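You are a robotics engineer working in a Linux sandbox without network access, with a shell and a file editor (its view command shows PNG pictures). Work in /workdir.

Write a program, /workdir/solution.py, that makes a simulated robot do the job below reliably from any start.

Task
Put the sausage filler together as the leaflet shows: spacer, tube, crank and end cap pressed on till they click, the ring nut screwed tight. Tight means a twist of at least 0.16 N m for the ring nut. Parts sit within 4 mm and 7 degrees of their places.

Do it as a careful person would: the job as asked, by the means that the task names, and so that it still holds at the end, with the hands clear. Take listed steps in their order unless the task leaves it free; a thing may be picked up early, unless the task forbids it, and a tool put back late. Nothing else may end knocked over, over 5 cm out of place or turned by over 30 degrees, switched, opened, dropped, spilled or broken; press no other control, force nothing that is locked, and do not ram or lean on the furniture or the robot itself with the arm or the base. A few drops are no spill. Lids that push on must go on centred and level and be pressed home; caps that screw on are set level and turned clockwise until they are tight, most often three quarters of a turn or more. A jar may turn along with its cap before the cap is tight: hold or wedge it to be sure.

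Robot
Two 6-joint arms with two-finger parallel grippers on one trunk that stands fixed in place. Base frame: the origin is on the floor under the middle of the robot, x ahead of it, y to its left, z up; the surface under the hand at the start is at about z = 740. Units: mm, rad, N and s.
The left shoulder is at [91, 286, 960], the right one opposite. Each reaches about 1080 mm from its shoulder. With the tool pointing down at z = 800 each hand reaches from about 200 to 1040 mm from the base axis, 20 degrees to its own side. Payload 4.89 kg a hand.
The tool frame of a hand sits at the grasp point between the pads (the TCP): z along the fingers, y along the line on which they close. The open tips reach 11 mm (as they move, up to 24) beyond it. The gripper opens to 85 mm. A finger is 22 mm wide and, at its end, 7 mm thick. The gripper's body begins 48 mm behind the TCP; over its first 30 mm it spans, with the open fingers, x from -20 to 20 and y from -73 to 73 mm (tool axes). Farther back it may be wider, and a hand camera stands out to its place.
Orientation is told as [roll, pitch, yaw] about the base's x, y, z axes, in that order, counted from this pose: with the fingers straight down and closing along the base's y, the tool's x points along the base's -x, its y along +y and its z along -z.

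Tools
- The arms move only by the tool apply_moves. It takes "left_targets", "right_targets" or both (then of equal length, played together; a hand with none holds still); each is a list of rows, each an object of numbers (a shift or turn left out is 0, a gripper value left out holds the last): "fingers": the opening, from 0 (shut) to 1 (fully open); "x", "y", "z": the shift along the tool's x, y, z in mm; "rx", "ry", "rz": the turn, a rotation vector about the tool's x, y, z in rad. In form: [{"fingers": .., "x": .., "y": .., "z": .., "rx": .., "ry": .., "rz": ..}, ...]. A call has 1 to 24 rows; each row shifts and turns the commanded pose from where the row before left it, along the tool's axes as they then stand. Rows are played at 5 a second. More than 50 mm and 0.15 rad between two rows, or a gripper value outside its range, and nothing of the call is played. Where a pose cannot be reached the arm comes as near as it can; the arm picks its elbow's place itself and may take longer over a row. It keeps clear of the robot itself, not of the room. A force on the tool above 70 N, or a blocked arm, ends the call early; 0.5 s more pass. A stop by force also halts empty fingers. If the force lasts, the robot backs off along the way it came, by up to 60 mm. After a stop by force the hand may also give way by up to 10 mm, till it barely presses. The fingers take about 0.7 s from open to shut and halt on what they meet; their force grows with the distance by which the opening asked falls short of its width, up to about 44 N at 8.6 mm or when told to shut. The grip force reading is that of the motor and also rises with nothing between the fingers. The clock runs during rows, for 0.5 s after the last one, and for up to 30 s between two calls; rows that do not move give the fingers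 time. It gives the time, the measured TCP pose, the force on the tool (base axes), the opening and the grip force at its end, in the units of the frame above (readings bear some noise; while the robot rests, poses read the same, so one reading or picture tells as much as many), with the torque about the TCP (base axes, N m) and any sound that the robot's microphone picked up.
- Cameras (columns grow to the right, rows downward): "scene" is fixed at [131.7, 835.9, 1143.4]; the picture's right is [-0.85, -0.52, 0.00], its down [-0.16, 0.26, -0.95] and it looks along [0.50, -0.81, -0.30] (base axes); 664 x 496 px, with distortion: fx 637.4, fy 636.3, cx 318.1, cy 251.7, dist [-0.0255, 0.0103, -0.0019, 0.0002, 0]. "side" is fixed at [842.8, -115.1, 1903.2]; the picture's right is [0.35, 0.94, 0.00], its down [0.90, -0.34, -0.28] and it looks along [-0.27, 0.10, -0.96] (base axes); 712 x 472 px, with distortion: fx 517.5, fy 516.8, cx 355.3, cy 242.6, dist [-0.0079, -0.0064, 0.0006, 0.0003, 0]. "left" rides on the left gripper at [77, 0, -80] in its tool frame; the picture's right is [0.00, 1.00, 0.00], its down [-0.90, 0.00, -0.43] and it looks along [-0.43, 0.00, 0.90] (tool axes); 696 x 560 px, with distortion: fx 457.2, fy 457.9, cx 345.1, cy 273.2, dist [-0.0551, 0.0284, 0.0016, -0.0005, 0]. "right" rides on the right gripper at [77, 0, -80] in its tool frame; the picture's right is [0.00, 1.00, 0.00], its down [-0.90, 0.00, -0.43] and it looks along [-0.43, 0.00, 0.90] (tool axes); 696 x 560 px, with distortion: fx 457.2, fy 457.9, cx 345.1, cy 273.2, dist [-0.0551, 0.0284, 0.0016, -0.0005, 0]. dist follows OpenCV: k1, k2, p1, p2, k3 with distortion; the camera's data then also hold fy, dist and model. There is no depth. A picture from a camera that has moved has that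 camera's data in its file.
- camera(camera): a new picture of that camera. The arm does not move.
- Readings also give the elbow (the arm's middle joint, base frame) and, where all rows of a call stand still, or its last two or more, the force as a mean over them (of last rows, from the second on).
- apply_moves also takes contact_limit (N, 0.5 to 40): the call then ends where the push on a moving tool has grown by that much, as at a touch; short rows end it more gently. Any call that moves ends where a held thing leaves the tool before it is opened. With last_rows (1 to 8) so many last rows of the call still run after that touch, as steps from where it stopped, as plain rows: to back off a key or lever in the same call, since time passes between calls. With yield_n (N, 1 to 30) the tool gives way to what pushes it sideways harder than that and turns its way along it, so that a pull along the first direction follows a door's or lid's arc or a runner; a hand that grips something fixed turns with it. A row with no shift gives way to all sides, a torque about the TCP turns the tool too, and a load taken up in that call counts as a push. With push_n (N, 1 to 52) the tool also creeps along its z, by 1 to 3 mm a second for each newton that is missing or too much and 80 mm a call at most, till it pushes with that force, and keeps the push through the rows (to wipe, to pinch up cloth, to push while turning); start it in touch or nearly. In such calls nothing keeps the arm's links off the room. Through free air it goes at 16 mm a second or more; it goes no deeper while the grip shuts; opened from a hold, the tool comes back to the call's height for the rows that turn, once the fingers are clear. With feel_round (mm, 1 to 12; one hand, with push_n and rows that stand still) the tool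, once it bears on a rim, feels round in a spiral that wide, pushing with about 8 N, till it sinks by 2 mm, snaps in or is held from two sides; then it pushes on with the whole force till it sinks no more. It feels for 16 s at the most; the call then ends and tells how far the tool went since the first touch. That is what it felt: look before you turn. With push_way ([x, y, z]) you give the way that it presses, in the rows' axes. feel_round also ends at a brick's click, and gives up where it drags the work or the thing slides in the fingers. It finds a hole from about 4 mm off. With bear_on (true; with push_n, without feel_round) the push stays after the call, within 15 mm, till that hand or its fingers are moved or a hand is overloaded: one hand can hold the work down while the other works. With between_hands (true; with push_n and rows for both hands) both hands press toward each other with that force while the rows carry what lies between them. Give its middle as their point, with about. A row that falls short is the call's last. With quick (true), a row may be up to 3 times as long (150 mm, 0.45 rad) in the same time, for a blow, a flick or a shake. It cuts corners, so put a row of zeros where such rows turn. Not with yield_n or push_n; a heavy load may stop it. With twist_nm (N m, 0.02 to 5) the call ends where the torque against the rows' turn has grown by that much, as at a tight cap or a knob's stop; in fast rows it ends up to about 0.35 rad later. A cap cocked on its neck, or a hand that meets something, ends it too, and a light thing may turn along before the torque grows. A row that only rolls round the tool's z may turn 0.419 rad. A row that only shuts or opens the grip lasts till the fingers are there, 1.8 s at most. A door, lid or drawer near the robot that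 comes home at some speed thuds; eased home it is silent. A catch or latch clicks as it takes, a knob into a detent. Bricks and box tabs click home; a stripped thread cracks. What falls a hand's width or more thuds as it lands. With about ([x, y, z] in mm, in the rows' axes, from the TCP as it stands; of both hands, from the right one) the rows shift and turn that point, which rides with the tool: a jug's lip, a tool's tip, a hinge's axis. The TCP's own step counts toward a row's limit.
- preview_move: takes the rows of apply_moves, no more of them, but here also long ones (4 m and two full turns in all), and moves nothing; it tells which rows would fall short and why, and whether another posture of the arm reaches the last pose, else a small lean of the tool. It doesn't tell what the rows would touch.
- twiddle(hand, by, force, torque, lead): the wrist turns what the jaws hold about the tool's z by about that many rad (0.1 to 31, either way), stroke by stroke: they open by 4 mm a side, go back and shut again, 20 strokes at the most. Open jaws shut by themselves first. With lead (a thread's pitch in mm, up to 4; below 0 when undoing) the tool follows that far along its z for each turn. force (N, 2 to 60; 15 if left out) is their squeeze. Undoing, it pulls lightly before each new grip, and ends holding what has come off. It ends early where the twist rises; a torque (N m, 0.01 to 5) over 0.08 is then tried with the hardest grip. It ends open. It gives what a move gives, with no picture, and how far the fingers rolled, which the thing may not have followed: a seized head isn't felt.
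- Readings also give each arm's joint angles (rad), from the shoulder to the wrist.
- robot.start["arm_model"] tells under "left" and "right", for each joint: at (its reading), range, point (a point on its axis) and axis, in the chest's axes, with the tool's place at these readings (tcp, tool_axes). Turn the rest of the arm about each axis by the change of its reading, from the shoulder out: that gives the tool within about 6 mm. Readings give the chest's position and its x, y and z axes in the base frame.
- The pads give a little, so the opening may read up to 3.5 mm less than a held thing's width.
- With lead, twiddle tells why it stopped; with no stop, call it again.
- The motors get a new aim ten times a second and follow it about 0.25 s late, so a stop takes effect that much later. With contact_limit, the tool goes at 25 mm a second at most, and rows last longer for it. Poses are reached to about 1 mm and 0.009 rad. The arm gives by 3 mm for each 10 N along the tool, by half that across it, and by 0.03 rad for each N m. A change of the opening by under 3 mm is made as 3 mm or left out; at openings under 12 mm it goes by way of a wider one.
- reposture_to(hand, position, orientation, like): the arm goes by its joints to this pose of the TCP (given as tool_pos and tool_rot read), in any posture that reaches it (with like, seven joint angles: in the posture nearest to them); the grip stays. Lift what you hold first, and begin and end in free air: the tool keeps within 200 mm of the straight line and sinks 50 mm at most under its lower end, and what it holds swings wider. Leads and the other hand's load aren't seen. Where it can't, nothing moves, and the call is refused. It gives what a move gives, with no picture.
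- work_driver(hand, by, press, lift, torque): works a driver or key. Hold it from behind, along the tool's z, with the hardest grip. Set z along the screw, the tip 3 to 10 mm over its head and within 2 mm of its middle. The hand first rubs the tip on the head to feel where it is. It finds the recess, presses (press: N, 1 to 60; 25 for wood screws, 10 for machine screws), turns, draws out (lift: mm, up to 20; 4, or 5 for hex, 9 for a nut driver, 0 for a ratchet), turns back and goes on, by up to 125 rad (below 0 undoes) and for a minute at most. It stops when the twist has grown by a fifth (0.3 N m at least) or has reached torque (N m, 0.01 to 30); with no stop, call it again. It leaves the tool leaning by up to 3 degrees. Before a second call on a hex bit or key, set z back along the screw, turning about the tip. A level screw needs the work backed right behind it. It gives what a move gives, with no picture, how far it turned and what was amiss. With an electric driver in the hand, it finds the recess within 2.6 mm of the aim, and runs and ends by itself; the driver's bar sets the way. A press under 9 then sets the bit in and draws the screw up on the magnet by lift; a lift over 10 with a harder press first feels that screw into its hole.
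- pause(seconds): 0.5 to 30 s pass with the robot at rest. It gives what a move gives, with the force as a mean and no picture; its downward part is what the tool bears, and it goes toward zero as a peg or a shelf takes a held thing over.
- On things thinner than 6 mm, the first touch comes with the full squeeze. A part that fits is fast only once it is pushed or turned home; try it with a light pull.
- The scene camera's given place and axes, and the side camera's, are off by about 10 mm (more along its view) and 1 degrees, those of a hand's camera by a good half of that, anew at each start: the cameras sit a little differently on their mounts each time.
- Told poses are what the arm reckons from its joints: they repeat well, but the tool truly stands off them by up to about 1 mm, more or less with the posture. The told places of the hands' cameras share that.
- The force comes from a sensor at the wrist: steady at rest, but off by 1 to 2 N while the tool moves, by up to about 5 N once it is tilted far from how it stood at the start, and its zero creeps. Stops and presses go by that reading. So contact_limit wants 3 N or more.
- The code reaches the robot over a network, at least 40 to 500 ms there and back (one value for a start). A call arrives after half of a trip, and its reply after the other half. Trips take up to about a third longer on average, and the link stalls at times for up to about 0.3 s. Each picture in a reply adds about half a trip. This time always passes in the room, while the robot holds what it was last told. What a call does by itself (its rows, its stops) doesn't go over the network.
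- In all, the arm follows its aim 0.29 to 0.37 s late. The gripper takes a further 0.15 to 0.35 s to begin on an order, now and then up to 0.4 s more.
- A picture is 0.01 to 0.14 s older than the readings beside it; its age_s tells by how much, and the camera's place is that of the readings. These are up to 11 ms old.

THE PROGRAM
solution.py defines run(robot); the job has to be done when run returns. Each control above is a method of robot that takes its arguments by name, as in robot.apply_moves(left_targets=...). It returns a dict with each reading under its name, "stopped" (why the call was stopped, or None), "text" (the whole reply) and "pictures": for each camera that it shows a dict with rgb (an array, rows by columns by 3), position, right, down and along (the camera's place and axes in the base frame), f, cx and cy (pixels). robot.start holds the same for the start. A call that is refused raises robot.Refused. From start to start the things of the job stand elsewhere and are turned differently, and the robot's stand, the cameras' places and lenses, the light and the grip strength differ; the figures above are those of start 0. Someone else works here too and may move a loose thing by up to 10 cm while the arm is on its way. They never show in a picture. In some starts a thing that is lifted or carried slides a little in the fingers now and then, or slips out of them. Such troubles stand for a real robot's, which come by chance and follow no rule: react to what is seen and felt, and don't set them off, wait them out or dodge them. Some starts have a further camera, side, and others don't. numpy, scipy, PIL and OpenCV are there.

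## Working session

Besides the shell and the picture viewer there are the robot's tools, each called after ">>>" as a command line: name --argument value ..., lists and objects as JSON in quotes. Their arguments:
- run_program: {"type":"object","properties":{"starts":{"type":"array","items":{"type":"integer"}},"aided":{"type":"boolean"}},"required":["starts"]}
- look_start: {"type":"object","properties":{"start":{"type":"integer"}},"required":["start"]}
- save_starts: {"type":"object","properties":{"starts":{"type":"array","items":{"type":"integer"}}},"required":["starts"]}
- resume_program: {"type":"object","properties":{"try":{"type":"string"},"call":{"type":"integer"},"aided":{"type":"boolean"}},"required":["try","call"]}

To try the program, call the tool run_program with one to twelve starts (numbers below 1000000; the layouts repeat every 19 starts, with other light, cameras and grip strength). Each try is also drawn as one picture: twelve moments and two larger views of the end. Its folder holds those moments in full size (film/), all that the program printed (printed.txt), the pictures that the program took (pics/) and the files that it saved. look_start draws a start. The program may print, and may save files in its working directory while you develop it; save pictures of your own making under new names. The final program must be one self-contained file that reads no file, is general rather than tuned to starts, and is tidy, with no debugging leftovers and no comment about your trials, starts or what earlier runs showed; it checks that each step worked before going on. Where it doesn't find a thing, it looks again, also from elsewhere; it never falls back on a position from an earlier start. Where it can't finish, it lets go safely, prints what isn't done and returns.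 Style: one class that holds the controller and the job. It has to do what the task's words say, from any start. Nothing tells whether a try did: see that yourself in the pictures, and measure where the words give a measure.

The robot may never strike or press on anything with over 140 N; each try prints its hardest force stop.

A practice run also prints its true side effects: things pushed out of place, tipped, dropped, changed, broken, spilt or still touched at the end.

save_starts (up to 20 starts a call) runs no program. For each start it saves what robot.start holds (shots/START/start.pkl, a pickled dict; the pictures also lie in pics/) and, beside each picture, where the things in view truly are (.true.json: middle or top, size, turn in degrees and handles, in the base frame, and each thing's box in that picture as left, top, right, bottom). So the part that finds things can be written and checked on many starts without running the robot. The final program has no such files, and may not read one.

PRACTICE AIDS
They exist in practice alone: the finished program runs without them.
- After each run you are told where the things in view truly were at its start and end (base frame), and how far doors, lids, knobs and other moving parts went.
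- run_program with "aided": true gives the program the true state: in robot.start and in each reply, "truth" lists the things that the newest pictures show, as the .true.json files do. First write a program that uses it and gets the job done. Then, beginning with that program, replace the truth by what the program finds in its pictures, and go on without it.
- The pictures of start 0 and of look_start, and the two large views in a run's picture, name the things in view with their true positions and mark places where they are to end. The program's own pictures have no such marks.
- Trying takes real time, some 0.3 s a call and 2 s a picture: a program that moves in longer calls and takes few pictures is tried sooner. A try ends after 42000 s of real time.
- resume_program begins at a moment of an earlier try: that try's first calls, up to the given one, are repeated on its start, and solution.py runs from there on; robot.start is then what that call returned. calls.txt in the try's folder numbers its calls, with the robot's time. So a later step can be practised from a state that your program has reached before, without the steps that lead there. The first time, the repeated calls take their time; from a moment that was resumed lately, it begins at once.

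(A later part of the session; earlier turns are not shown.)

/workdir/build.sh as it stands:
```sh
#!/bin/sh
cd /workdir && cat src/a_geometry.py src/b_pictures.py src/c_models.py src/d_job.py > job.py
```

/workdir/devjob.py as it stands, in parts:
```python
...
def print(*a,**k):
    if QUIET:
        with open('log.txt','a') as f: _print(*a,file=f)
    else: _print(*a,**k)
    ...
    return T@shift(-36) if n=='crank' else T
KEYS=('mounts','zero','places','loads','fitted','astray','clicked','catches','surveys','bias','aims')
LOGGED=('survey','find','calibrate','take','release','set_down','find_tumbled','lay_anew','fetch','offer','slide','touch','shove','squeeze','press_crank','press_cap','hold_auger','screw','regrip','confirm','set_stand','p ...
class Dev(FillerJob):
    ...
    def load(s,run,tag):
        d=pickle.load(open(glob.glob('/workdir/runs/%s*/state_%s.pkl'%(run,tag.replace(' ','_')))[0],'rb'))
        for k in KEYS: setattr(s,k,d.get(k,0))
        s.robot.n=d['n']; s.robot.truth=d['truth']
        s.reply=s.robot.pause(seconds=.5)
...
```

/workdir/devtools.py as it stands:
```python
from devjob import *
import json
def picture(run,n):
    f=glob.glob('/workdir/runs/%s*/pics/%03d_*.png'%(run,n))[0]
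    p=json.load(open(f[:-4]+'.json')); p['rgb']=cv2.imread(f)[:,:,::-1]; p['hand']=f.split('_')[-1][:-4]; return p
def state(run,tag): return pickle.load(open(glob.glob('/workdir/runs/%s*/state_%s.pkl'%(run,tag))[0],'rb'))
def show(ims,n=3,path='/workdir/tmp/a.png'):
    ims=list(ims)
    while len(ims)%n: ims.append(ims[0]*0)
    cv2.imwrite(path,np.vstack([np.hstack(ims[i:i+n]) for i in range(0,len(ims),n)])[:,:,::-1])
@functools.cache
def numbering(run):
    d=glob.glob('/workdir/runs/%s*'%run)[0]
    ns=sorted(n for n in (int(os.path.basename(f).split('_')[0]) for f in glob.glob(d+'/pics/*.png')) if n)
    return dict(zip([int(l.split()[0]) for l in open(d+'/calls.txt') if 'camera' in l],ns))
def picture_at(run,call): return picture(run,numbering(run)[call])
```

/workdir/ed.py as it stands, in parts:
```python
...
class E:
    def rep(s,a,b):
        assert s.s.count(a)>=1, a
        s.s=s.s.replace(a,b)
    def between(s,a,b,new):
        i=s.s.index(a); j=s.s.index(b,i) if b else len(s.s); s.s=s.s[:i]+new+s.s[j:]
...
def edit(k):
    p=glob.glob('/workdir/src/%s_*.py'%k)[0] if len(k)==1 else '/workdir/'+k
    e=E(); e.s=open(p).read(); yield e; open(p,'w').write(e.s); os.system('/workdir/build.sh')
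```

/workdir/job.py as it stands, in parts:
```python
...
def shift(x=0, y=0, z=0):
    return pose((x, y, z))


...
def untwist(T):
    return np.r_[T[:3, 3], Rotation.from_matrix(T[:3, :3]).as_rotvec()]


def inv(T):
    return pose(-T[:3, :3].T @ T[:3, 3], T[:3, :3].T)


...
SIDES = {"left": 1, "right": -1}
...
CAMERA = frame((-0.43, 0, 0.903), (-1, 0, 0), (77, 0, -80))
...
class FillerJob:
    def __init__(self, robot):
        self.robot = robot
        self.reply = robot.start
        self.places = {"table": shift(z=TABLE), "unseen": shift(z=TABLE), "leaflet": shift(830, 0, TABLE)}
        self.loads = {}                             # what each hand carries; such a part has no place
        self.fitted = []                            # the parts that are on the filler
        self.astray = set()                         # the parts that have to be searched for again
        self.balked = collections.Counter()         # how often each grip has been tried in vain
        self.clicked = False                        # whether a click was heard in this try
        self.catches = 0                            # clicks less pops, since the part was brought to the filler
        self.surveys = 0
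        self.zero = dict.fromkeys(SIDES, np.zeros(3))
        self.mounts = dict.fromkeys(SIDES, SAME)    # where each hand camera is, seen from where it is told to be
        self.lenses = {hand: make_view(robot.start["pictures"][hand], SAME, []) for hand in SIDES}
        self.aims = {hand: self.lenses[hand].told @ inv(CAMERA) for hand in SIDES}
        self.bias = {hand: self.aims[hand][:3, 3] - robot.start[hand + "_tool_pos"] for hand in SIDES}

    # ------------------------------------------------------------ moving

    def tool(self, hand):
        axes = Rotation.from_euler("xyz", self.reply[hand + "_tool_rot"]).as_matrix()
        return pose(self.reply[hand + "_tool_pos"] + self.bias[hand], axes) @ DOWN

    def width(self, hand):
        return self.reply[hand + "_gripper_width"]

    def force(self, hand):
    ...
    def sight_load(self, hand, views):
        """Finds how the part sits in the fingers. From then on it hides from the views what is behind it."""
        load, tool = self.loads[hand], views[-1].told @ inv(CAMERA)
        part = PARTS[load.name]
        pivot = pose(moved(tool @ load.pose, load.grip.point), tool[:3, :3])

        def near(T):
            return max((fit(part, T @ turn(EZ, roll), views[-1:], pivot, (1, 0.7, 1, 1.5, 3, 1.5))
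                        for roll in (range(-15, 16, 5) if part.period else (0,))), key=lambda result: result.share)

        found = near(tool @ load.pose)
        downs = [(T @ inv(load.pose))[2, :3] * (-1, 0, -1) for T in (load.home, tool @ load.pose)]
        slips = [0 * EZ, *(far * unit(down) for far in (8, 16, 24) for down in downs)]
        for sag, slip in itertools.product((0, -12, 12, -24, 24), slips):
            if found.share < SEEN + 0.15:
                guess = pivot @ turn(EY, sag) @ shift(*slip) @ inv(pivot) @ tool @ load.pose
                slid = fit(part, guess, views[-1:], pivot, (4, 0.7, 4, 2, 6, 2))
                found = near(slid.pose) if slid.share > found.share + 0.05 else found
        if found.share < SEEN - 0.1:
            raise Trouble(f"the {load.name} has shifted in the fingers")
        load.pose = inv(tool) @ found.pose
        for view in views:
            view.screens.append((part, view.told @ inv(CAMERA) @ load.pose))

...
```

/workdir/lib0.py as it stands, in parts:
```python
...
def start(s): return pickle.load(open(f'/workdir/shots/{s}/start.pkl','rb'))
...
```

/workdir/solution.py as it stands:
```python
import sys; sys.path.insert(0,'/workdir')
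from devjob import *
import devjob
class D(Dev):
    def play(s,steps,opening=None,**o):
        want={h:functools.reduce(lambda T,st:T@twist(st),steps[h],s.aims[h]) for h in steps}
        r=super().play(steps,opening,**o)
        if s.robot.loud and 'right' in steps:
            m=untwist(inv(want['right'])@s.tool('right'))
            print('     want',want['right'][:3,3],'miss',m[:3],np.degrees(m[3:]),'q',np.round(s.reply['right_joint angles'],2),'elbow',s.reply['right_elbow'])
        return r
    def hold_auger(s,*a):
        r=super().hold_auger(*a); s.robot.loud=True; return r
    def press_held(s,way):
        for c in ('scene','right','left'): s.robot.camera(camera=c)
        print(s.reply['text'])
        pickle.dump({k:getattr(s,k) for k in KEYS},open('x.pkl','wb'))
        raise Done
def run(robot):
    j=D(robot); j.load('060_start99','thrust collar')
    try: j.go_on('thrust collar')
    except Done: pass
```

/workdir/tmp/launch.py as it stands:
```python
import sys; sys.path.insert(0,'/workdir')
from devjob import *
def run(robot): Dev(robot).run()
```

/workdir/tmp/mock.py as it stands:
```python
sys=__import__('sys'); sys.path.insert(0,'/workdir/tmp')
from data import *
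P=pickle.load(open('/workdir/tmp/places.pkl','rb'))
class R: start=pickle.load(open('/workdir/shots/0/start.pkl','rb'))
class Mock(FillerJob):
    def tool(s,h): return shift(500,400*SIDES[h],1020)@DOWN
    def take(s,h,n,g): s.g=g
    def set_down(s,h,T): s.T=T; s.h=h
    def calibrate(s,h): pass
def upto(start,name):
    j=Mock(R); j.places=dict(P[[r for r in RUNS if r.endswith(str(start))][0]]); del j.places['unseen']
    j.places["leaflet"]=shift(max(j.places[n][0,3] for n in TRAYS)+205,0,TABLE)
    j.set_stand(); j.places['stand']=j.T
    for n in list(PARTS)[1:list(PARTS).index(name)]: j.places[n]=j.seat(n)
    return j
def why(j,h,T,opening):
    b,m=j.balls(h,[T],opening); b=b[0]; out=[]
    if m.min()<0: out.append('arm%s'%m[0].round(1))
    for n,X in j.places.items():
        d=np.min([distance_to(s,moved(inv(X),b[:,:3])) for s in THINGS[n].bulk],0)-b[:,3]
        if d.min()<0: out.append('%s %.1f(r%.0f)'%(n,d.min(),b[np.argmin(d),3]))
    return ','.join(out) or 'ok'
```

```bash
cd /workdir && ./py - <<'EOF'
from ed import *
with edit('d') as e:
    e.between('''        self.aims = {hand: self.lenses[hand].told @ inv(CAMERA) for hand in SIDES}''','''
    # ------------------------------------------------------------ moving''',
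'''        self.bias = {}                              # what has to be added to the reading of each tool's place
        self.aims = {}                              # where each tool is told to be
        self.cameras = {}                           # where each hand camera is told to be, seen from its tool
        for hand, lens in self.lenses.items():
            off = (lens.told @ inv(CAMERA))[:3, 3] - robot.start[hand + "_tool_pos"]
            self.bias[hand] = off * (np.abs(off) < 1.2)    # any more than that is the camera's own place
            self.aims[hand] = shift(*(self.bias[hand] - off)) @ lens.told @ inv(CAMERA)
            self.cameras[hand] = inv(self.aims[hand]) @ lens.told
''')
    e.rep('views[-1].told @ inv(CAMERA)','views[-1].told @ inv(self.cameras[hand])')
    e.rep('view.told @ inv(CAMERA) @ load.pose','view.told @ inv(self.cameras[hand]) @ load.pose')
EOF
grep -n -B3 -A16 "self.bias = {}" job.py; cat ed.py; grep -n "inv(CAMERA)" job.py
```

```text
761-        self.zero = dict.fromkeys(SIDES, np.zeros(3))
762-        self.mounts = dict.fromkeys(SIDES, SAME)    # where each hand camera is, seen from where it is told to be
763-        self.lenses = {hand: make_view(robot.start["pictures"][hand], SAME, []) for hand in SIDES}
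764:        self.bias = {}                              # what has to be added to the reading of each tool's place
765-        self.aims = {}                              # where each tool is told to be
766-        self.cameras = {}                           # where each hand camera is told to be, seen from its tool
767-        for hand, lens in self.lenses.items():
768-            off = (lens.told @ inv(CAMERA))[:3, 3] - robot.start[hand + "_tool_pos"]
769-            self.bias[hand] = off * (np.abs(off) < 1.2)    # any more than that is the camera's own place
770-            self.aims[hand] = shift(*(self.bias[hand] - off)) @ lens.told @ inv(CAMERA)
771-            self.cameras[hand] = inv(self.aims[hand]) @ lens.told
772-
773-    # ------------------------------------------------------------ moving
774-
775-    def tool(self, hand):
776-        axes = Rotation.from_euler("xyz", self.reply[hand + "_tool_rot"]).as_matrix()
777-        return pose(self.reply[hand + "_tool_pos"] + self.bias[hand], axes) @ DOWN
778-
779-    def width(self, hand):
780-        return self.reply[hand + "_gripper_width"]
"""tiny edit helper: with edit('d') as e: e.rep(a,b); e.between(a,b,new)"""
import glob,contextlib,os
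class E:
    def rep(s,a,b):
        assert s.s.count(a)>=1, a
        s.s=s.s.replace(a,b)
    def between(s,a,b,new):
        i=s.s.index(a); j=s.s.index(b,i) if b else len(s.s); s.s=s.s[:i]+new+s.s[j:]
@contextlib.contextmanager
def edit(k):
    p=glob.glob('/workdir/src/%s_*.py'%k)[0] if len(k)==1 else '/workdir/'+k
    e=E(); e.s=open(p).read(); yield e; open(p,'w').write(e.s); os.system('/workdir/build.sh')
768:            off = (lens.told @ inv(CAMERA))[:3, 3] - robot.start[hand + "_tool_pos"]
770:            self.aims[hand] = shift(*(self.bias[hand] - off)) @ lens.told @ inv(CAMERA)
1062:            goal = eye @ inv(CAMERA)
1102:            goals.append(eye @ inv(CAMERA))
```

```bash
cd /workdir && ./py - <<'EOF'
from ed import *
with edit('devjob.py') as e:
    e.rep("'bias','aims')","'bias','aims','cameras')")
    e.rep("setattr(s,k,d.get(k,0))","setattr(s,k,d.get(k,getattr(s,k)))")
import re
for k in 'abc':
    with edit(k) as e: e.s=e.s.rstrip('\n')+'\n\n\n'
EOF
grep -n -B3 "^# -----" job.py | grep -v "^--" | cut -c1-80; cp tmp/launch.py solution.py; ./py - <<'EOF'
from devtools import *
class R: pass
for n in (1008,1042,5):
    r=R(); r.start=pickle.load(open('/workdir/shots/%d/start.pkl'%n,'rb')); j=FillerJob(r)
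    print(n,j.bias['right'],j.cameras['right'][:3,3],np.abs(j.cameras['right'][:3,:3]-CAMERA[:3,:3]).max(),untwist(inv(j.aims['right'])@j.tool('right')))
EOF
```

```text
19-TABLE = 740
20-
21-
22:# ---------------------------------------------------------------- poses (4 x
86-    return poses
87-
88-
89:# ---------------------------------------------------------------- solids
214-                 [placed(solid, T) for thing, T in items for solid in thing.
215-
216-
217:# ---------------------------------------------------------------- pictures
414-    return np.sum(flicker) / (len(flicker) + 1)
415-
416-
417:# ---------------------------------------------------------------- searching
490-            for cell in peaks(best, 3, 3)]
491-
492-
493:# ---------------------------------------------------------------- the robot
547-    return margins, np.stack([np.c_[centre, np.full(len(centre), 68)] for ce
548-
549-
550:# ---------------------------------------------------------------- the parts
736-ROOM = ("table", "leaflet", "unseen")
737-
738-
739:# ---------------------------------------------------------------- the job
1008 [ 0.    0.86 -0.  ] [ 73.02  -0.01 -71.88] 2.220446049250313e-16 [ 0.  0.  0.  0.  0. -0.]
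1042 [-0.    0.53 -0.  ] [ 79.68   0.   -78.12] 2.220446049250313e-16 [ 0.  0.  0. -0.  0. -0.]
5 [-0.59 -0.26 -0.59] [ 77.   0. -80.] 2.220446049250313e-16 [ 0.  0.  0. -0.  0. -0.]
```

>>> run_program --starts '[1008,1032,1042,1000,99,1018,102,103]' --aided true

```text
start 1008: the program ran to its end; ended at 1078 s after 494 calls; force stops 0; side effects: none; picture: runs/065_start1008/film.png
truly, at the start (base frame, mm): filler stand middle [645.0, 113.0, 790.0], turned 114.0 degrees; filler barrel middle [724.0, -177.0, 807.0], turned -87.0 degrees; lock pin middle [568.0, 395.0, 763.0], turned -93.0 degrees; feed auger middle [768.0, 437.0, 767.0], turned -3.0 degrees; thrust collar middle [552.0, -260.0, 749.0], turned 179.0 degrees; feed hopper middle [739.0, -336.0, 768.0], turned 178.0 degrees; meat pusher middle [494.0, -220.0, 789.0], turned -117.0 degrees; star spacer middle [678.0, 467.0, 752.0], turned -83.0 degrees; sausage tube middle [666.0, 385.0, 782.0], turned -93.0 degrees; ring nut middle [548.0, 498.0, 759.0], turned 18.0 degrees; hand crank middle [605.0, -169.0, 756.0], turned 19.0 degrees; end cap middle [666.0, -212.0, 753.0], turned 15.0 degrees; green tray middle [664.0, 451.0, 754.0], turned -93.0 degrees
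truly, at the end (base frame, mm): filler stand middle [661.0, 17.0, 790.0], turned -90.0 degrees; filler barrel middle [662.0, 12.0, 875.0], turned -87.0 degrees; lock pin middle [654.0, 16.0, 823.0], turned -89.0 degrees; feed auger middle [662.0, -2.0, 867.0], turned 0.0 degrees; thrust collar middle [662.0, -38.0, 866.0], turned 0.0 degrees; feed hopper middle [661.0, 8.0, 944.0], turned -154.0 degrees; meat pusher middle [662.0, 8.0, 943.0], turned -177.0 degrees; star spacer middle [662.0, 59.0, 868.0], turned 0.0 degrees; sausage tube middle [662.0, 97.0, 868.0], turned 0.0 degrees; ring nut middle [662.0, 59.0, 868.0], turned 0.0 degrees; hand crank middle [665.0, -73.0, 831.0], turned 0.0 degrees; end cap middle [663.0, -66.0, 867.0], turned -180.0 degrees; green tray middle [664.0, 451.0, 754.0], turned -93.0 degrees; orange tray middle [636.0, -236.0, 755.0], turned -88.0 degrees
The filler is put together.

start 1032: the program ran to its end; ended at 1145 s after 495 calls; force stops 0; side effects: none; picture: runs/065_start1032/film.png
truly, at the start (base frame, mm): filler stand middle [828.0, -46.0, 790.0], turned -101.0 degrees; filler barrel middle [934.0, -257.0, 807.0], turned -85.0 degrees; lock pin middle [764.0, 195.0, 763.0], turned -90.0 degrees; feed auger middle [961.0, 246.0, 767.0], turned 0.0 degrees; thrust collar middle [699.0, -261.0, 749.0], turned 119.0 degrees; feed hopper middle [907.0, -418.0, 768.0], turned -53.0 degrees; meat pusher middle [810.0, -537.0, 785.0], turned 46.0 degrees; star spacer middle [894.0, 329.0, 752.0], turned -132.0 degrees; sausage tube middle [817.0, 427.0, 757.0], turned 108.0 degrees; ring nut middle [883.0, 229.0, 759.0], turned 115.0 degrees; hand crank middle [805.0, -267.0, 756.0],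 turned -51.0 degrees; end cap middle [713.0, -340.0, 753.0], turned -18.0 degrees; green tray middle [857.0, 255.0, 754.0], turned -90.0 degrees; orange tray middle [848.0, -319.0, 755.0], turned -87.0 degrees
truly, at the end (base frame, mm): filler stand middle [734.0, -1.0, 790.0], turned -90.0 degrees; filler barrel middle [734.0, -5.0, 875.0], turned -91.0 degrees; lock pin middle [726.0, -1.0, 823.0], turned -90.0 degrees; feed auger middle [734.0, -19.0, 867.0], turned 0.0 degrees; thrust collar middle [734.0, -55.0, 866.0], turned -180.0 degrees; feed hopper middle [735.0, -8.0, 944.0], turned -30.0 degrees; meat pusher middle [735.0, -9.0, 943.0], turned 66.0 degrees; star spacer middle [734.0, 42.0, 868.0], turned 0.0 degrees; sausage tube middle [734.0, 80.0, 868.0], turned -180.0 degrees; ring nut middle [734.0, 42.0, 868.0], turned -180.0 degrees; hand crank middle [728.0, -91.0, 832.0], turned -180.0 degrees; end cap middle [735.0, -83.0, 867.0], turned -180.0 degrees
Trouble: the end cap is not where it was.
The filler is put together.

start 1042: the program ran to its end; ended at 1063 s after 522 calls; force stops 0; side effects: none; picture: runs/065_start1042/film.png
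truly, at the start (base frame, mm): filler stand middle [669.0, -19.0, 790.0], turned -9.0 degrees; filler barrel middle [773.0, -274.0, 807.0], turned -88.0 degrees; lock pin middle [617.0, 180.0, 763.0], turned -91.0 degrees; feed auger middle [815.0, 227.0, 767.0], turned -1.0 degrees; thrust collar middle [616.0, -349.0, 749.0], turned -78.0 degrees; feed hopper middle [740.0, -538.0, 764.0], turned -91.0 degrees; meat pusher middle [594.0, -446.0, 789.0], turned 87.0 degrees; star spacer middle [698.0, 428.0, 748.0], turned 35.0 degrees; sausage tube middle [757.0, 234.0, 761.0], turned -88.0 degrees; ring nut middle [658.0, 294.0, 759.0], turned -82.0 degrees; hand crank middle [550.0, -278.0, 756.0], turned -76.0 degrees; end cap middle [718.0, -313.0, 753.0], turned 142.0 degrees; green tray middle [711.0, 238.0, 754.0], turned -91.0 degrees; orange tray middle [684.0, -332.0, 755.0], turned -89.0 degrees; napkin middle [924.0, 526.0, 765.0], its own corners [[962.0, 571.0, 741.0], [801.0, 543.0, 748.0], [955.0, 456.0, 776.0], [1046.0, 481.0, 742.0]], 21% lying open
truly, at the end (base frame, mm): filler stand middle [661.0, -11.0, 790.0], turned -90.0 degrees; filler barrel middle [661.0, -16.0, 875.0], turned -89.0 degrees; lock pin middle [653.0, -12.0, 823.0], turned -90.0 degrees; feed auger middle [661.0, -31.0, 867.0], turned -1.0 degrees; thrust collar middle [661.0, -66.0, 866.0], turned -1.0 degrees; feed hopper middle [661.0, -21.0, 944.0], turned -56.0 degrees; meat pusher middle [662.0, -21.0, 943.0], turned 112.0 degrees; star spacer middle [661.0, 31.0, 868.0], turned 180.0 degrees; sausage tube middle [662.0, 69.0, 868.0], turned 0.0 degrees; ring nut middle [661.0, 31.0, 868.0], turned 180.0 degrees; hand crank middle [660.0, -102.0, 831.0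], turned -168.0 degrees; end cap middle [661.0, -95.0, 867.0], turned 0.0 degrees; orange tray middle [684.0, -332.0, 755.0], turned -89.0 degrees; green tray middle [711.0, 238.0, 754.0], turned -91.0 degrees
Trouble: the tube is not where it was.
Trouble: the ring nut has slipped out of the fingers.
The filler is put together.

start 1000: the program ran to its end; ended at 1096 s after 493 calls; force stops 0; side effects: none; picture: runs/065_start1000/film.png
truly, at the start (base frame, mm): filler stand middle [659.0, -23.0, 790.0], turned 43.0 degrees; filler barrel middle [796.0, -226.0, 807.0], turned -88.0 degrees; lock pin middle [599.0, 230.0, 763.0], turned -91.0 degrees; feed auger middle [798.0, 276.0, 767.0], turned -1.0 degrees; thrust collar middle [567.0, -367.0, 749.0], turned 143.0 degrees; feed hopper middle [804.0, -464.0, 764.0], turned 56.0 degrees; meat pusher middle [674.0, -371.0, 789.0], turned 172.0 degrees; star spacer middle [710.0, 320.0, 752.0], turned 79.0 degrees; sausage tube middle [697.0, 222.0, 782.0], turned -91.0 degrees; ring nut middle [693.0, 478.0, 755.0], turned -142.0 degrees; hand crank middle [648.0, -285.0, 756.0], turned 27.0 degrees; end cap middle [674.0, -452.0, 749.0], turned -129.0 degrees; green tray middle [693.0, 287.0, 754.0], turned -91.0 degrees; orange tray middle [706.0, -284.0, 755.0], turned -89.0 degrees
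truly, at the end (base frame, mm): filler stand middle [661.0, 1.0, 790.0], turned -90.0 degrees; filler barrel middle [661.0, -3.0, 875.0], turned -88.0 degrees; lock pin middle [653.0, 1.0, 823.0], turned -92.0 degrees; feed auger middle [662.0, -18.0, 867.0], turned 0.0 degrees; thrust collar middle [662.0, -54.0, 866.0], turned -180.0 degrees; feed hopper middle [662.0, -7.0, 944.0], turned 96.0 degrees; meat pusher middle [662.0, -7.0, 943.0], turned -160.0 degrees; star spacer middle [661.0, 44.0, 868.0], turned -180.0 degrees; sausage tube middle [661.0, 82.0, 868.0], turned 0.0 degrees; ring nut middle [661.0, 44.0, 868.0], turned 0.0 degrees; hand crank middle [663.0, -89.0, 831.0], turned 0.0 degrees; end cap middle [662.0, -82.0, 867.0], turned 0.0 degrees; green tray middle [693.0, 287.0, 754.0], turned -92.0 degrees; orange tray middle [706.0, -284.0, 755.0], turned -89.0 degrees
Trouble: the end cap is not where it was.
The filler is put together.

start 99: the program ran to its end; ended at 674 s after 324 calls; force stops 0; side effects: none; picture: runs/065_start99/film.png
truly, at the start (base frame, mm): filler stand middle [661.0, -1.0, 790.0], turned 6.0 degrees; filler barrel middle [741.0, -242.0, 807.0], turned -91.0 degrees; lock pin middle [569.0, 281.0, 763.0], turned -90.0 degrees; feed auger middle [767.0, 330.0, 767.0], turned 0.0 degrees; thrust collar middle [517.0, -453.0, 745.0], turned -147.0 degrees; feed hopper middle [720.0, -402.0, 768.0], turned 16.0 degrees; meat pusher middle [600.0, -409.0, 789.0], turned 115.0 degrees; star spacer middle [682.0, 448.0, 752.0], turned -84.0 degrees; sausage tube middle [676.0, 341.0, 761.0], turned -144.0 degrees; ring nut middle [582.0, 388.0, 759.0], turned -95.0 degrees; hand crank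 middle [625.0, -269.0, 774.0], turned -92.0 degrees; end cap middle [574.0, -303.0, 753.0], turned -38.0 degrees; green tray middle [662.0, 340.0, 754.0], turned -90.0 degrees; orange tray middle [649.0, -294.0, 755.0], turned -92.0 degrees
truly, at the end (base frame, mm): filler stand middle [659.0, -1.0, 790.0], turned -90.0 degrees; filler barrel middle [659.0, -5.0, 875.0], turned 93.0 degrees; lock pin middle [652.0, -1.0, 823.0], turned -93.0 degrees; feed auger middle [659.0, -20.0, 867.0], turned 0.0 degrees; thrust collar middle [517.0, -453.0, 745.0], turned -147.0 degrees; feed hopper middle [720.0, -402.0, 768.0], turned 16.0 degrees; meat pusher middle [600.0, -409.0, 789.0], turned 115.0 degrees; star spacer middle [659.0, 41.0, 868.0], turned 0.0 degrees; sausage tube middle [659.0, 79.0, 868.0], turned 0.0 degrees; ring nut middle [659.0, 42.0, 868.0], turned 0.0 degrees; hand crank middle [625.0, -269.0, 774.0], turned -92.0 degrees; end cap middle [574.0, -303.0, 753.0], turned -38.0 degrees; green tray middle [662.0, 340.0, 754.0], turned -90.0 degrees; orange tray middle [649.0, -294.0, 755.0], turned -92.0 degrees
Trouble: the tube is not where it was.
Trouble: there is no way to take the thrust collar.
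Trouble: there is no way to take the thrust collar.
Trouble: there is no way to take the thrust collar.
Trouble: there is no way to take the thrust collar.
Trouble: there is no way to take the thrust collar.
Trouble: there is no way to take the thrust collar.
Not done: thrust collar, crank, end cap, hopper, pusher.

start 1018: the program ran to its end; ended at 1243 s after 520 calls; force stops 0; side effects: none; picture: runs/065_start1018/film.png
truly, at the start (base frame, mm): filler stand middle [690.0, 88.0, 790.0], turned 110.0 degrees; filler barrel middle [797.0, -149.0, 807.0], turned -89.0 degrees; lock pin middle [610.0, 325.0, 763.0], turned -85.0 degrees; feed auger middle [802.0, 394.0, 767.0], turned 5.0 degrees; thrust collar middle [562.0, -290.0, 749.0], turned -140.0 degrees; feed hopper middle [726.0, -269.0, 768.0], turned 163.0 degrees; meat pusher middle [613.0, -355.0, 785.0], turned 145.0 degrees; star spacer middle [721.0, 431.0, 752.0], turned -27.0 degrees; sausage tube middle [729.0, 334.0, 761.0], turned -98.0 degrees; ring nut middle [620.0, 417.0, 759.0], turned -60.0 degrees; hand crank middle [593.0, -111.0, 756.0], turned -178.0 degrees; end cap middle [578.0, -241.0, 753.0], turned 88.0 degrees; green tray middle [697.0, 393.0, 754.0], turned -85.0 degrees; orange tray middle [707.0, -205.0, 755.0], turned -90.0 degrees
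truly, at the end (base frame, mm): filler stand middle [662.0, 42.0, 790.0], turned -90.0 degrees; filler barrel middle [662.0, 38.0, 875.0], turned -87.0 degrees; lock pin middle [654.0, 42.0, 823.0], turned -92.0 degrees; feed auger middle [662.0, 24.0, 867.0], turned 0.0 degrees; thrust collar middle [662.0, -12.0, 866.0], turned -180.0 degrees; feed hopper middle [662.0, 33.0, 944.0], turned -167.0 degrees; meat pusher middle [662.0, 33.0, 943.0], turned -179.0 degrees; star spacer middle [662.0, 84.0, 868.0], turned -180.0 degrees; sausage tube middle [662.0, 122.0, 868.0], turned -180.0 degrees; ring nut middle [662.0, 85.0, 868.0], turned -180.0 degrees; hand crank middle [665.0, -47.0, 831.0], turned 1.0 degrees; end cap middle [663.0, -40.0, 867.0], turned -180.0 degrees; green tray middle [695.0, 393.0, 754.0], turned -85.0 degrees; orange tray middle [707.0, -205.0, 755.0], turned -90.0 degrees
Trouble: the tube is not where it was.
The filler is put together.

start 102: the program ran to its end; ended at 1160 s after 495 calls; force stops 0; side effects: none; picture: runs/065_start102/film.png
truly, at the start (base frame, mm): filler stand middle [859.0, 65.0, 790.0], turned 31.0 degrees; filler barrel middle [947.0, -199.0, 807.0], turned -89.0 degrees; lock pin middle [753.0, 314.0, 763.0], turned -94.0 degrees; feed auger middle [953.0, 352.0, 767.0], turned -4.0 degrees; thrust collar middle [728.0, -195.0, 749.0], turned 85.0 degrees; feed hopper middle [913.0, -432.0, 764.0], turned 116.0 degrees; meat pusher middle [904.0, -291.0, 789.0], turned 144.0 degrees; star spacer middle [934.0, 463.0, 752.0], turned 119.0 degrees; sausage tube middle [848.0, 373.0, 761.0], turned -52.0 degrees; ring nut middle [776.0, 469.0, 759.0], turned 65.0 degrees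; hand crank middle [733.0, -326.0, 756.0], turned -102.0 degrees; end cap middle [900.0, -169.0, 753.0], turned 96.0 degrees; orange tray middle [857.0, -255.0, 755.0], turned -90.0 degrees
truly, at the end (base frame, mm): filler stand middle [733.0, 0.0, 790.0], turned -90.0 degrees; filler barrel middle [733.0, -5.0, 875.0], turned -92.0 degrees; lock pin middle [725.0, -1.0, 823.0], turned -90.0 degrees; feed auger middle [733.0, -19.0, 867.0], turned 0.0 degrees; thrust collar middle [733.0, -55.0, 866.0], turned 0.0 degrees; feed hopper middle [733.0, -8.0, 944.0], turned 150.0 degrees; meat pusher middle [733.0, -8.0, 943.0], turned 164.0 degrees; star spacer middle [733.0, 42.0, 868.0], turned -180.0 degrees; sausage tube middle [733.0, 80.0, 868.0], turned -180.0 degrees; ring nut middle [733.0, 42.0, 868.0], turned -180.0 degrees; hand crank middle [729.0, -91.0, 831.0], turned -179.0 degrees; end cap middle [733.0, -84.0, 867.0], turned 0.0 degrees; green tray middle [849.0, 368.0, 754.0], turned -94.0 degrees
Trouble: the tube is not where it was.
The filler is put together.

start 103: the program ran to its end; ended at 929 s after 448 calls; force stops 0; side effects: none; picture: runs/065_start103/film.png
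truly, at the start (base frame, mm): filler stand middle [673.0, -73.0, 790.0], turned -164.0 degrees; filler barrel middle [797.0, -324.0, 807.0], turned -87.0 degrees; lock pin middle [605.0, 164.0, 763.0], turned -93.0 degrees; feed auger middle [805.0, 206.0, 767.0], turned -3.0 degrees; thrust collar middle [572.0, -363.0, 749.0], turned -102.0 degrees; feed hopper middle [796.0, -463.0, 768.0], turned -162.0 degrees; meat pusher middle [686.0, -462.0, 789.0], turned 125.0 degrees; star spacer middle [687.0, 289.0, 752.0], turned -37.0 degrees; sausage tube middle [703.0, 155.0, 782.0], turned -93.0 degrees; ring nut middle [575.0, 291.0, 759.0], turned -175.0 degrees; hand crank middle [683.0, -359.0, 774.0], turned -89.0 degrees; end cap middle [647.0, -562.0, 749.0], turned 48.0 degrees; green tray middle [701.0, 220.0, 754.0], turned -93.0 degrees; orange tray middle [708.0, -382.0, 755.0], turned -89.0 degrees
truly, at the end (base frame, mm): filler stand middle [660.0, -30.0, 790.0], turned -89.0 degrees; filler barrel middle [661.0, -35.0, 875.0], turned -87.0 degrees; lock pin middle [653.0, -31.0, 823.0], turned -89.0 degrees; feed auger middle [661.0, -50.0, 867.0], turned 1.0 degrees; thrust collar middle [662.0, -85.0, 866.0], turned 1.0 degrees; feed hopper middle [661.0, -39.0, 944.0], turned -121.0 degrees; meat pusher middle [662.0, -39.0, 943.0], turned 151.0 degrees; star spacer middle [660.0, 12.0, 868.0], turned -179.0 degrees; sausage tube middle [660.0, 50.0, 868.0], turned 1.0 degrees; ring nut middle [660.0, 12.0, 868.0], turned 1.0 degrees; hand crank middle [664.0, -121.0, 831.0], turned 1.0 degrees; end cap middle [662.0, -114.0, 867.0], turned -179.0 degrees; orange tray middle [708.0, -382.0, 755.0], turned -89.0 degrees; green tray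 middle [701.0, 220.0, 754.0], turned -93.0 degrees
The filler is put together.
```

```bash
cd /workdir && awk '/saved ring nut/{f=1} f' runs/065_start99/log.txt | cut -c1-190 | head -20; grep -A1 "found thrust\|found orange\|found green\|found pusher" runs/065_start99/log.txt runs/060_start99/log.txt | cut -c1-150; cat tmp/st.py
```

```text
== saved ring nut call 323 t 669.4
#323 t669 PUT_ON thrust collar
#324 t674 FETCH thrust collar
#324 t674 LAY_ANEW thrust collar
!! Trouble: there is no way to take the thrust collar.
#324 t674 PUT_ON thrust collar
#324 t674 FETCH thrust collar
#324 t674 LAY_ANEW thrust collar
!! Trouble: there is no way to take the thrust collar.
#324 t674 PUT_ON thrust collar
#324 t674 FETCH thrust collar
#324 t674 LAY_ANEW thrust collar
!! Trouble: there is no way to take the thrust collar.
#324 t674 PUT_ON thrust collar
#324 t674 FETCH thrust collar
#324 t674 LAY_ANEW thrust collar
!! Trouble: there is no way to take the thrust collar.
#324 t674 PUT_ON thrust collar
#324 t674 FETCH thrust collar
#324 t674 LAY_ANEW thrust collar
runs/065_start99/log.txt:  found green tray [662.84 338.06 753.5 ] z [0. 0. 1.]
runs/065_start99/log.txt-  truth green tray [662.0, 340.0, 754.0] yaw -90.0 tilt 0 [740.0, 767.0]
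--
runs/065_start99/log.txt:  found orange tray [ 650.49 -291.15  755.25] z [0. 0. 1.]
runs/065_start99/log.txt-  truth orange tray [649.0, -294.0, 755.0] yaw -92.0 tilt 0 [740.0, 770.0]
--
runs/065_start99/log.txt:  found green tray [662.58 341.25 753.5 ] z [0. 0. 1.]
runs/065_start99/log.txt-  truth green tray [662.0, 340.0, 754.0] yaw -90.0 tilt 0 [740.0, 767.0]
--
runs/065_start99/log.txt:  found orange tray [ 650.98 -292.04  755.25] z [0. 0. 1.]
runs/065_start99/log.txt-  truth orange tray [649.0, -294.0, 755.0] yaw -92.0 tilt 0 [740.0, 770.0]
--
runs/065_start99/log.txt:  found thrust collar [ 520.39 -451.37  738.83] z [-0.02 -0.02  1.  ]
runs/065_start99/log.txt-  truth thrust collar [517.0, -453.0, 745.0] yaw -147.0 tilt 0 [740.0, 751.0]
--
runs/065_start99/log.txt:  found pusher [ 603.12 -407.44  782.64] z [ 0.01 -0.01  1.  ]
runs/065_start99/log.txt-  truth pusher [600.0, -409.0, 789.0] yaw 115.0 tilt 0 [744.0, 835.0]
--
runs/060_start99/log.txt:  found green tray [662.87 338.34 753.5 ] z [0. 0. 1.]
runs/060_start99/log.txt-  truth green tray [662.0, 340.0, 754.0] yaw -90.0 tilt 0 [740.0, 767.0]
--
runs/060_start99/log.txt:  found orange tray [ 655.82 -291.23  755.25] z [0. 0. 1.]
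runs/060_start99/log.txt-  truth orange tray [649.0, -294.0, 755.0] yaw -92.0 tilt 0 [740.0, 770.0]
--
runs/060_start99/log.txt:  found green tray [663.56 342.01 753.5 ] z [0. 0. 1.]
runs/060_start99/log.txt-  truth green tray [662.0, 340.0, 754.0] yaw -90.0 tilt 0 [740.0, 767.0]
--
runs/060_start99/log.txt:  found orange tray [ 649.99 -292.09  755.25] z [0. 0. 1.]
runs/060_start99/log.txt-  truth orange tray [649.0, -294.0, 755.0] yaw -92.0 tilt 0 [740.0, 770.0]
--
runs/060_start99/log.txt:  found thrust collar [ 518.47 -451.24  745.5 ] z [0. 0. 1.]
runs/060_start99/log.txt-  truth thrust collar [517.0, -453.0, 745.0] yaw -147.0 tilt 0 [740.0, 751.0]
--
runs/060_start99/log.txt:  found pusher [ 601.36 -407.73  789.5 ] z [0. 0. 1.]
runs/060_start99/log.txt-  truth pusher [600.0, -409.0, 789.0] yaw 115.0 tilt 0 [744.0, 835.0]
sys=__import__('sys'); sys.path.insert(0,'/workdir/tmp')
from mock import *
def restore(run,tag):
    d=pickle.load(open(glob.glob('/workdir/runs/%s*/state_%s.pkl'%(run,tag))[0],'rb'))
    j=FillerJob(R)
    for k in ('places','bias','aims','reply','fitted','loads','mounts'): setattr(j,k,d[k])
    j.truth=d['truth']; return j
def why2(j,h,T,opening,load=None):
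    b,m=j.balls(h,[T],opening,load); b=b[0]; out=[]
    if m.min()<0: out.append('arm%s'%m[0].round(1))
    for n,X in j.places.items():
        d=np.min([distance_to(s,moved(inv(X),b[:,:3])) for s in THINGS[n].bulk],0)-b[:,3]
        if d.min()<0: out.append('%s %.1f(r%.0f)'%(n,d.min(),b[np.argmin(d),3]))
    return ','.join(out) or 'ok'
```

```bash
cd /workdir && ./py - <<'EOF'
from devtools import *
for r in ('060_start99','065_start99','065_start1008','065_start1032','065_start1000','065_start1042','065_start1018'):
    for tag in ('take_stock','set_stand'):
        s=state(r,tag); o=[]
        for h in SIDES:
            m=untwist(s['mounts'][h]); o+=[m[:3].round(1),np.degrees(m[3:]).round(2)]
        print(r[4:],tag[:5],*o,'stand',s['places']['stand'][:3,3].round(1))
EOF
awk '/CALIBRATE right/{f=1} /CALIBRATE left/{if(f) exit} f' runs/065_start99/log.txt | cut -c1-150; grep "fit.*thrust collar" runs/0{60,65}_start99/log.txt | cut -c1-170 | head -14
```

```text
start99 take_ [5.8 1.5 1. ] [ 0.04 -0.27 -0.13] [ -3.6  -0.1 -18.9] [-0.25  0.23  0.64] stand [661.9  -1.  739.7]
start99 set_s [5.8 1.1 1.4] [-0.05 -0.34 -0.01] [ -2.2  -0.2 -20.8] [-0.31 -0.13  0.23] stand [659.7  -1.  739.7]
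start99 take_ [6.  1.3 1.2] [ 0.   -0.34  0.  ] [ -3.9  -0.1 -15.6] [-0.25  0.31  0.48] stand [661.9  -1.  739.6]
start99 set_s [5.4 1.4 1.1] [-0.01 -0.25 -0.13] [ -1.5  -0.3 -20.7] [-0.34 -0.26  0.43] stand [660.1  -1.3 739.4]
start1008 take_ [ 3.7 -3.9 -7.1] [-0.93 -0.53 -0.16] [  1.8   2.5 -22.2] [0.1  0.31 0.27] stand [644.7 112.9 739.3]
start1008 set_s [ 2.9 -4.5 -6.4] [-0.97 -0.38 -0.37] [  2.3   3.  -22.6] [0.17 0.21 0.6 ] stand [661.5  18.1 738.9]
start1032 take_ [-1.3 -5.3 -6. ] [ 0.14 -0.11 -0.12] [  3.    1.1 -18.2] [-0.17  0.15  0.44] stand [827.8 -46.5 739.9]
start1032 set_s [-1.4 -6.2 -5.6] [-0.1  -0.08 -0.35] [  2.2   1.8 -19.5] [-0.06  0.33  0.03] stand [734.2  -0.6 740.2]
start1000 take_ [ -6.2   5.8 -17.3] [-0.46 -0.34  0.21] [-4.3 -6.4 -4. ] [-0.08 -0.15  0.71] stand [658.  -23.  739.6]
start1000 set_s [ -6.    6.5 -17.6] [-0.33 -0.4   0.06] [-4.8 -6.3 -3.9] [-0.03 -0.04  0.51] stand [660.5   1.7 739.2]
start1042 take_ [-1.5  1.  -2.7] [-0.1   0.38 -0.19] [ 2.   9.6 -8.3] [0.19 0.12 0.3 ] stand [669.5 -19.  739.6]
start1042 set_s [-0.7  1.2 -2.8] [-0.09  0.24  0.06] [ 2.   9.9 -8.8] [0.25 0.13 0.37] stand [660.8 -10.6 739.6]
start1018 take_ [3.1 0.4 5.1] [-0.34 -0.64  0.  ] [ -3.3  -3.8 -11.2] [-0.08 -0.68  0.02] stand [688.6  87.8 739.8]
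start1018 set_s [3.1 0.3 6.9] [-0.36 -0.62 -0.01] [ -3.6  -3.3 -17.6] [ 0.25 -0.48  0.2 ] stand [661.3  42.7 739.6]
#22 t28 CALIBRATE right
  fit008 stand share 0.48 d [ 7.79  3.09 -8.96] [-1.13  2.39  0.48] mid [668.06  -0.47 781.04] swell -0.000 0.2s
  fit009 stand share 0.45 d [ 2.3   2.92 -2.93] [-0.36 -1.14  0.44] mid [662.63  -1.27 787.07] swell -0.000 0.2s
  fit010 stand share 0.55 d [  0.09   2.46 -10.54] [-1.18 -1.46  0.45] mid [660.48  -1.98 779.46] swell -0.000 0.2s
  fit011 stand share 0.41 d [-4.1  -1.68 -4.34] [-0.05 -0.22  0.27] mid [656.79  -6.57 785.66] swell -0.000 0.2s
  fit012 stand share 0.42 d [ 2.81  0.89 -7.23] [0.21 0.41 0.34] mid [663.36  -3.23 782.77] swell -0.000 0.3s
  fit013 stand share 0.50 d [  0.98  -3.1  -10.18] [-0.76  1.08  0.38] mid [662.    -7.4  779.82] swell -0.000 0.2s
  fit014 stand share 0.59 d [10.32  2.81 -4.1 ] [-0.05 -0.06  0.05] mid [667.43   2.86 785.8 ] swell -0.001 0.1s
  fit015 stand share 0.42 d [ 2.84  2.28 -0.23] [ 0.1  -0.47  0.04] mid [660.07   1.39 789.67] swell -0.000 0.1s
  fit016 stand share 0.54 d [ 0.11  0.43 -2.3 ] [-0.28 -0.64 -0.1 ] mid [657.6   -0.78 787.6 ] swell -0.000 0.1s
  fit017 stand share 0.67 d [ 9.38  2.85 -9.26] [-0.01 -0.7  -0.33] mid [666.49   2.78 780.64] swell -0.001 0.1s
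  fit018 stand share 0.42 d [ 8.17 -1.1   0.89] [-0.02 -0.15 -0.2 ] mid [665.78  -1.3  790.79] swell -0.000 0.2s
  fit019 stand share 0.53 d [ 6.39 -9.77 -5.  ] [-0.69  0.58 -0.23] mid [665.11 -10.13 784.9 ] swell -0.001 0.1s
  fit020 stand share 0.68 d [ 0.42  0.79 -1.63] [ 0.01  0.04 -0.01] mid [662.53  -2.04 787.77] swell -0.001 0.1s
  fit021 stand share 0.54 d [-0.8   1.29 -0.82] [0.05 0.13 0.02] mid [661.26  -1.7  788.59] swell -0.001 0.1s
  fit022 stand share 0.57 d [ 0.09  2.   -1.99] [ 0.07 -0.13 -0.05] mid [662.05  -0.88 787.41] swell -0.001 0.1s
  fit023 stand share 0.65 d [ 0.4   0.36 -2.45] [-0.03 -0.11 -0.12] mid [662.56  -2.47 786.95] swell -0.001 0.1s
  fit024 stand share 0.56 d [-0.22  0.83 -1.06] [ 0.08 -0.    0.  ] mid [661.88  -2.09 788.34] swell -0.000 0.1s
  fit025 stand share 0.66 d [-0.69 -0.96 -3.81] [-0.22 -0.07 -0.04] mid [661.63  -3.92 785.59] swell -0.002 0.1s
runs/060_start99/log.txt:  fit063 thrust collar share 0.80 d [ 1.67 -1.19 -2.77] [ 0.6  -1.23 -0.04] mid [ 518.44 -451.19  742.73] swell -0.003 0.5s
runs/060_start99/log.txt:  fit064 thrust collar share 0.80 d [ 0.04 -0.06 -2.89] [ 0.45 -1.35 -0.04] mid [ 518.49 -451.25  742.61] swell -0.002 0.2s
runs/060_start99/log.txt:  fit065 thrust collar share 0.80 d [ 0.03 -0.05 -2.85] [ 0.47 -1.4  -0.05] mid [ 518.47 -451.24  742.65] swell -0.002 0.3s
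runs/060_start99/log.txt:  fit066 thrust collar share 0.80 d [-0.01 -0.05 -2.86] [ 0.46 -0.93 -0.04] mid [ 518.43 -451.24  742.64] swell -0.003 0.3s
runs/060_start99/log.txt:  fit155 thrust collar share 0.85 d [-0.82 -1.95 -0.21] [-0.16 -0.55 -0.  ] mid [ 517.65 -453.19  745.29] swell -0.002 0.1s
runs/060_start99/log.txt:  fit156 thrust collar share 0.81 d [ 0.02 -0.45 -0.87] [-0.32 -0.91  0.01] mid [ 517.67 -453.64  744.63] swell -0.001 0.2s
runs/060_start99/log.txt:  fit157 thrust collar share 0.65 d [-1.89 -0.09 -1.18] [-0.08  0.8  -0.07] mid [ 635.75 -105.79  918.7 ] swell -0.003 0.1s
runs/060_start99/log.txt:  fit159 thrust collar share 0.77 d [-0.19 -0.6  -2.07] [ 0.5  -0.01  0.09] mid [658.88 -54.49 865.27] swell -0.001 0.1s
runs/065_start99/log.txt:  fit063 thrust collar share 0.75 d [ 0.96 -1.11 -5.62] [ 0.52 -0.67 -0.  ] mid [ 520.25 -451.11  739.88] swell -0.002 0.3s
runs/065_start99/log.txt:  fit064 thrust collar share 0.76 d [ 0.15 -0.25 -1.05] [ 0.59 -0.28 -0.05] mid [ 520.39 -451.37  738.83] swell -0.003 0.2s
runs/065_start99/log.txt:  fit065 thrust collar share 0.76 d [ 0.14 -0.26 -1.06] [ 0.46 -0.35 -0.02] mid [ 520.39 -451.37  738.82] swell -0.003 0.2s
runs/065_start99/log.txt:  fit066 thrust collar share 0.76 d [ 0.17 -0.21 -1.05] [ 0.71 -0.52 -0.02] mid [ 520.42 -451.33  738.84] swell -0.003 0.2s
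```

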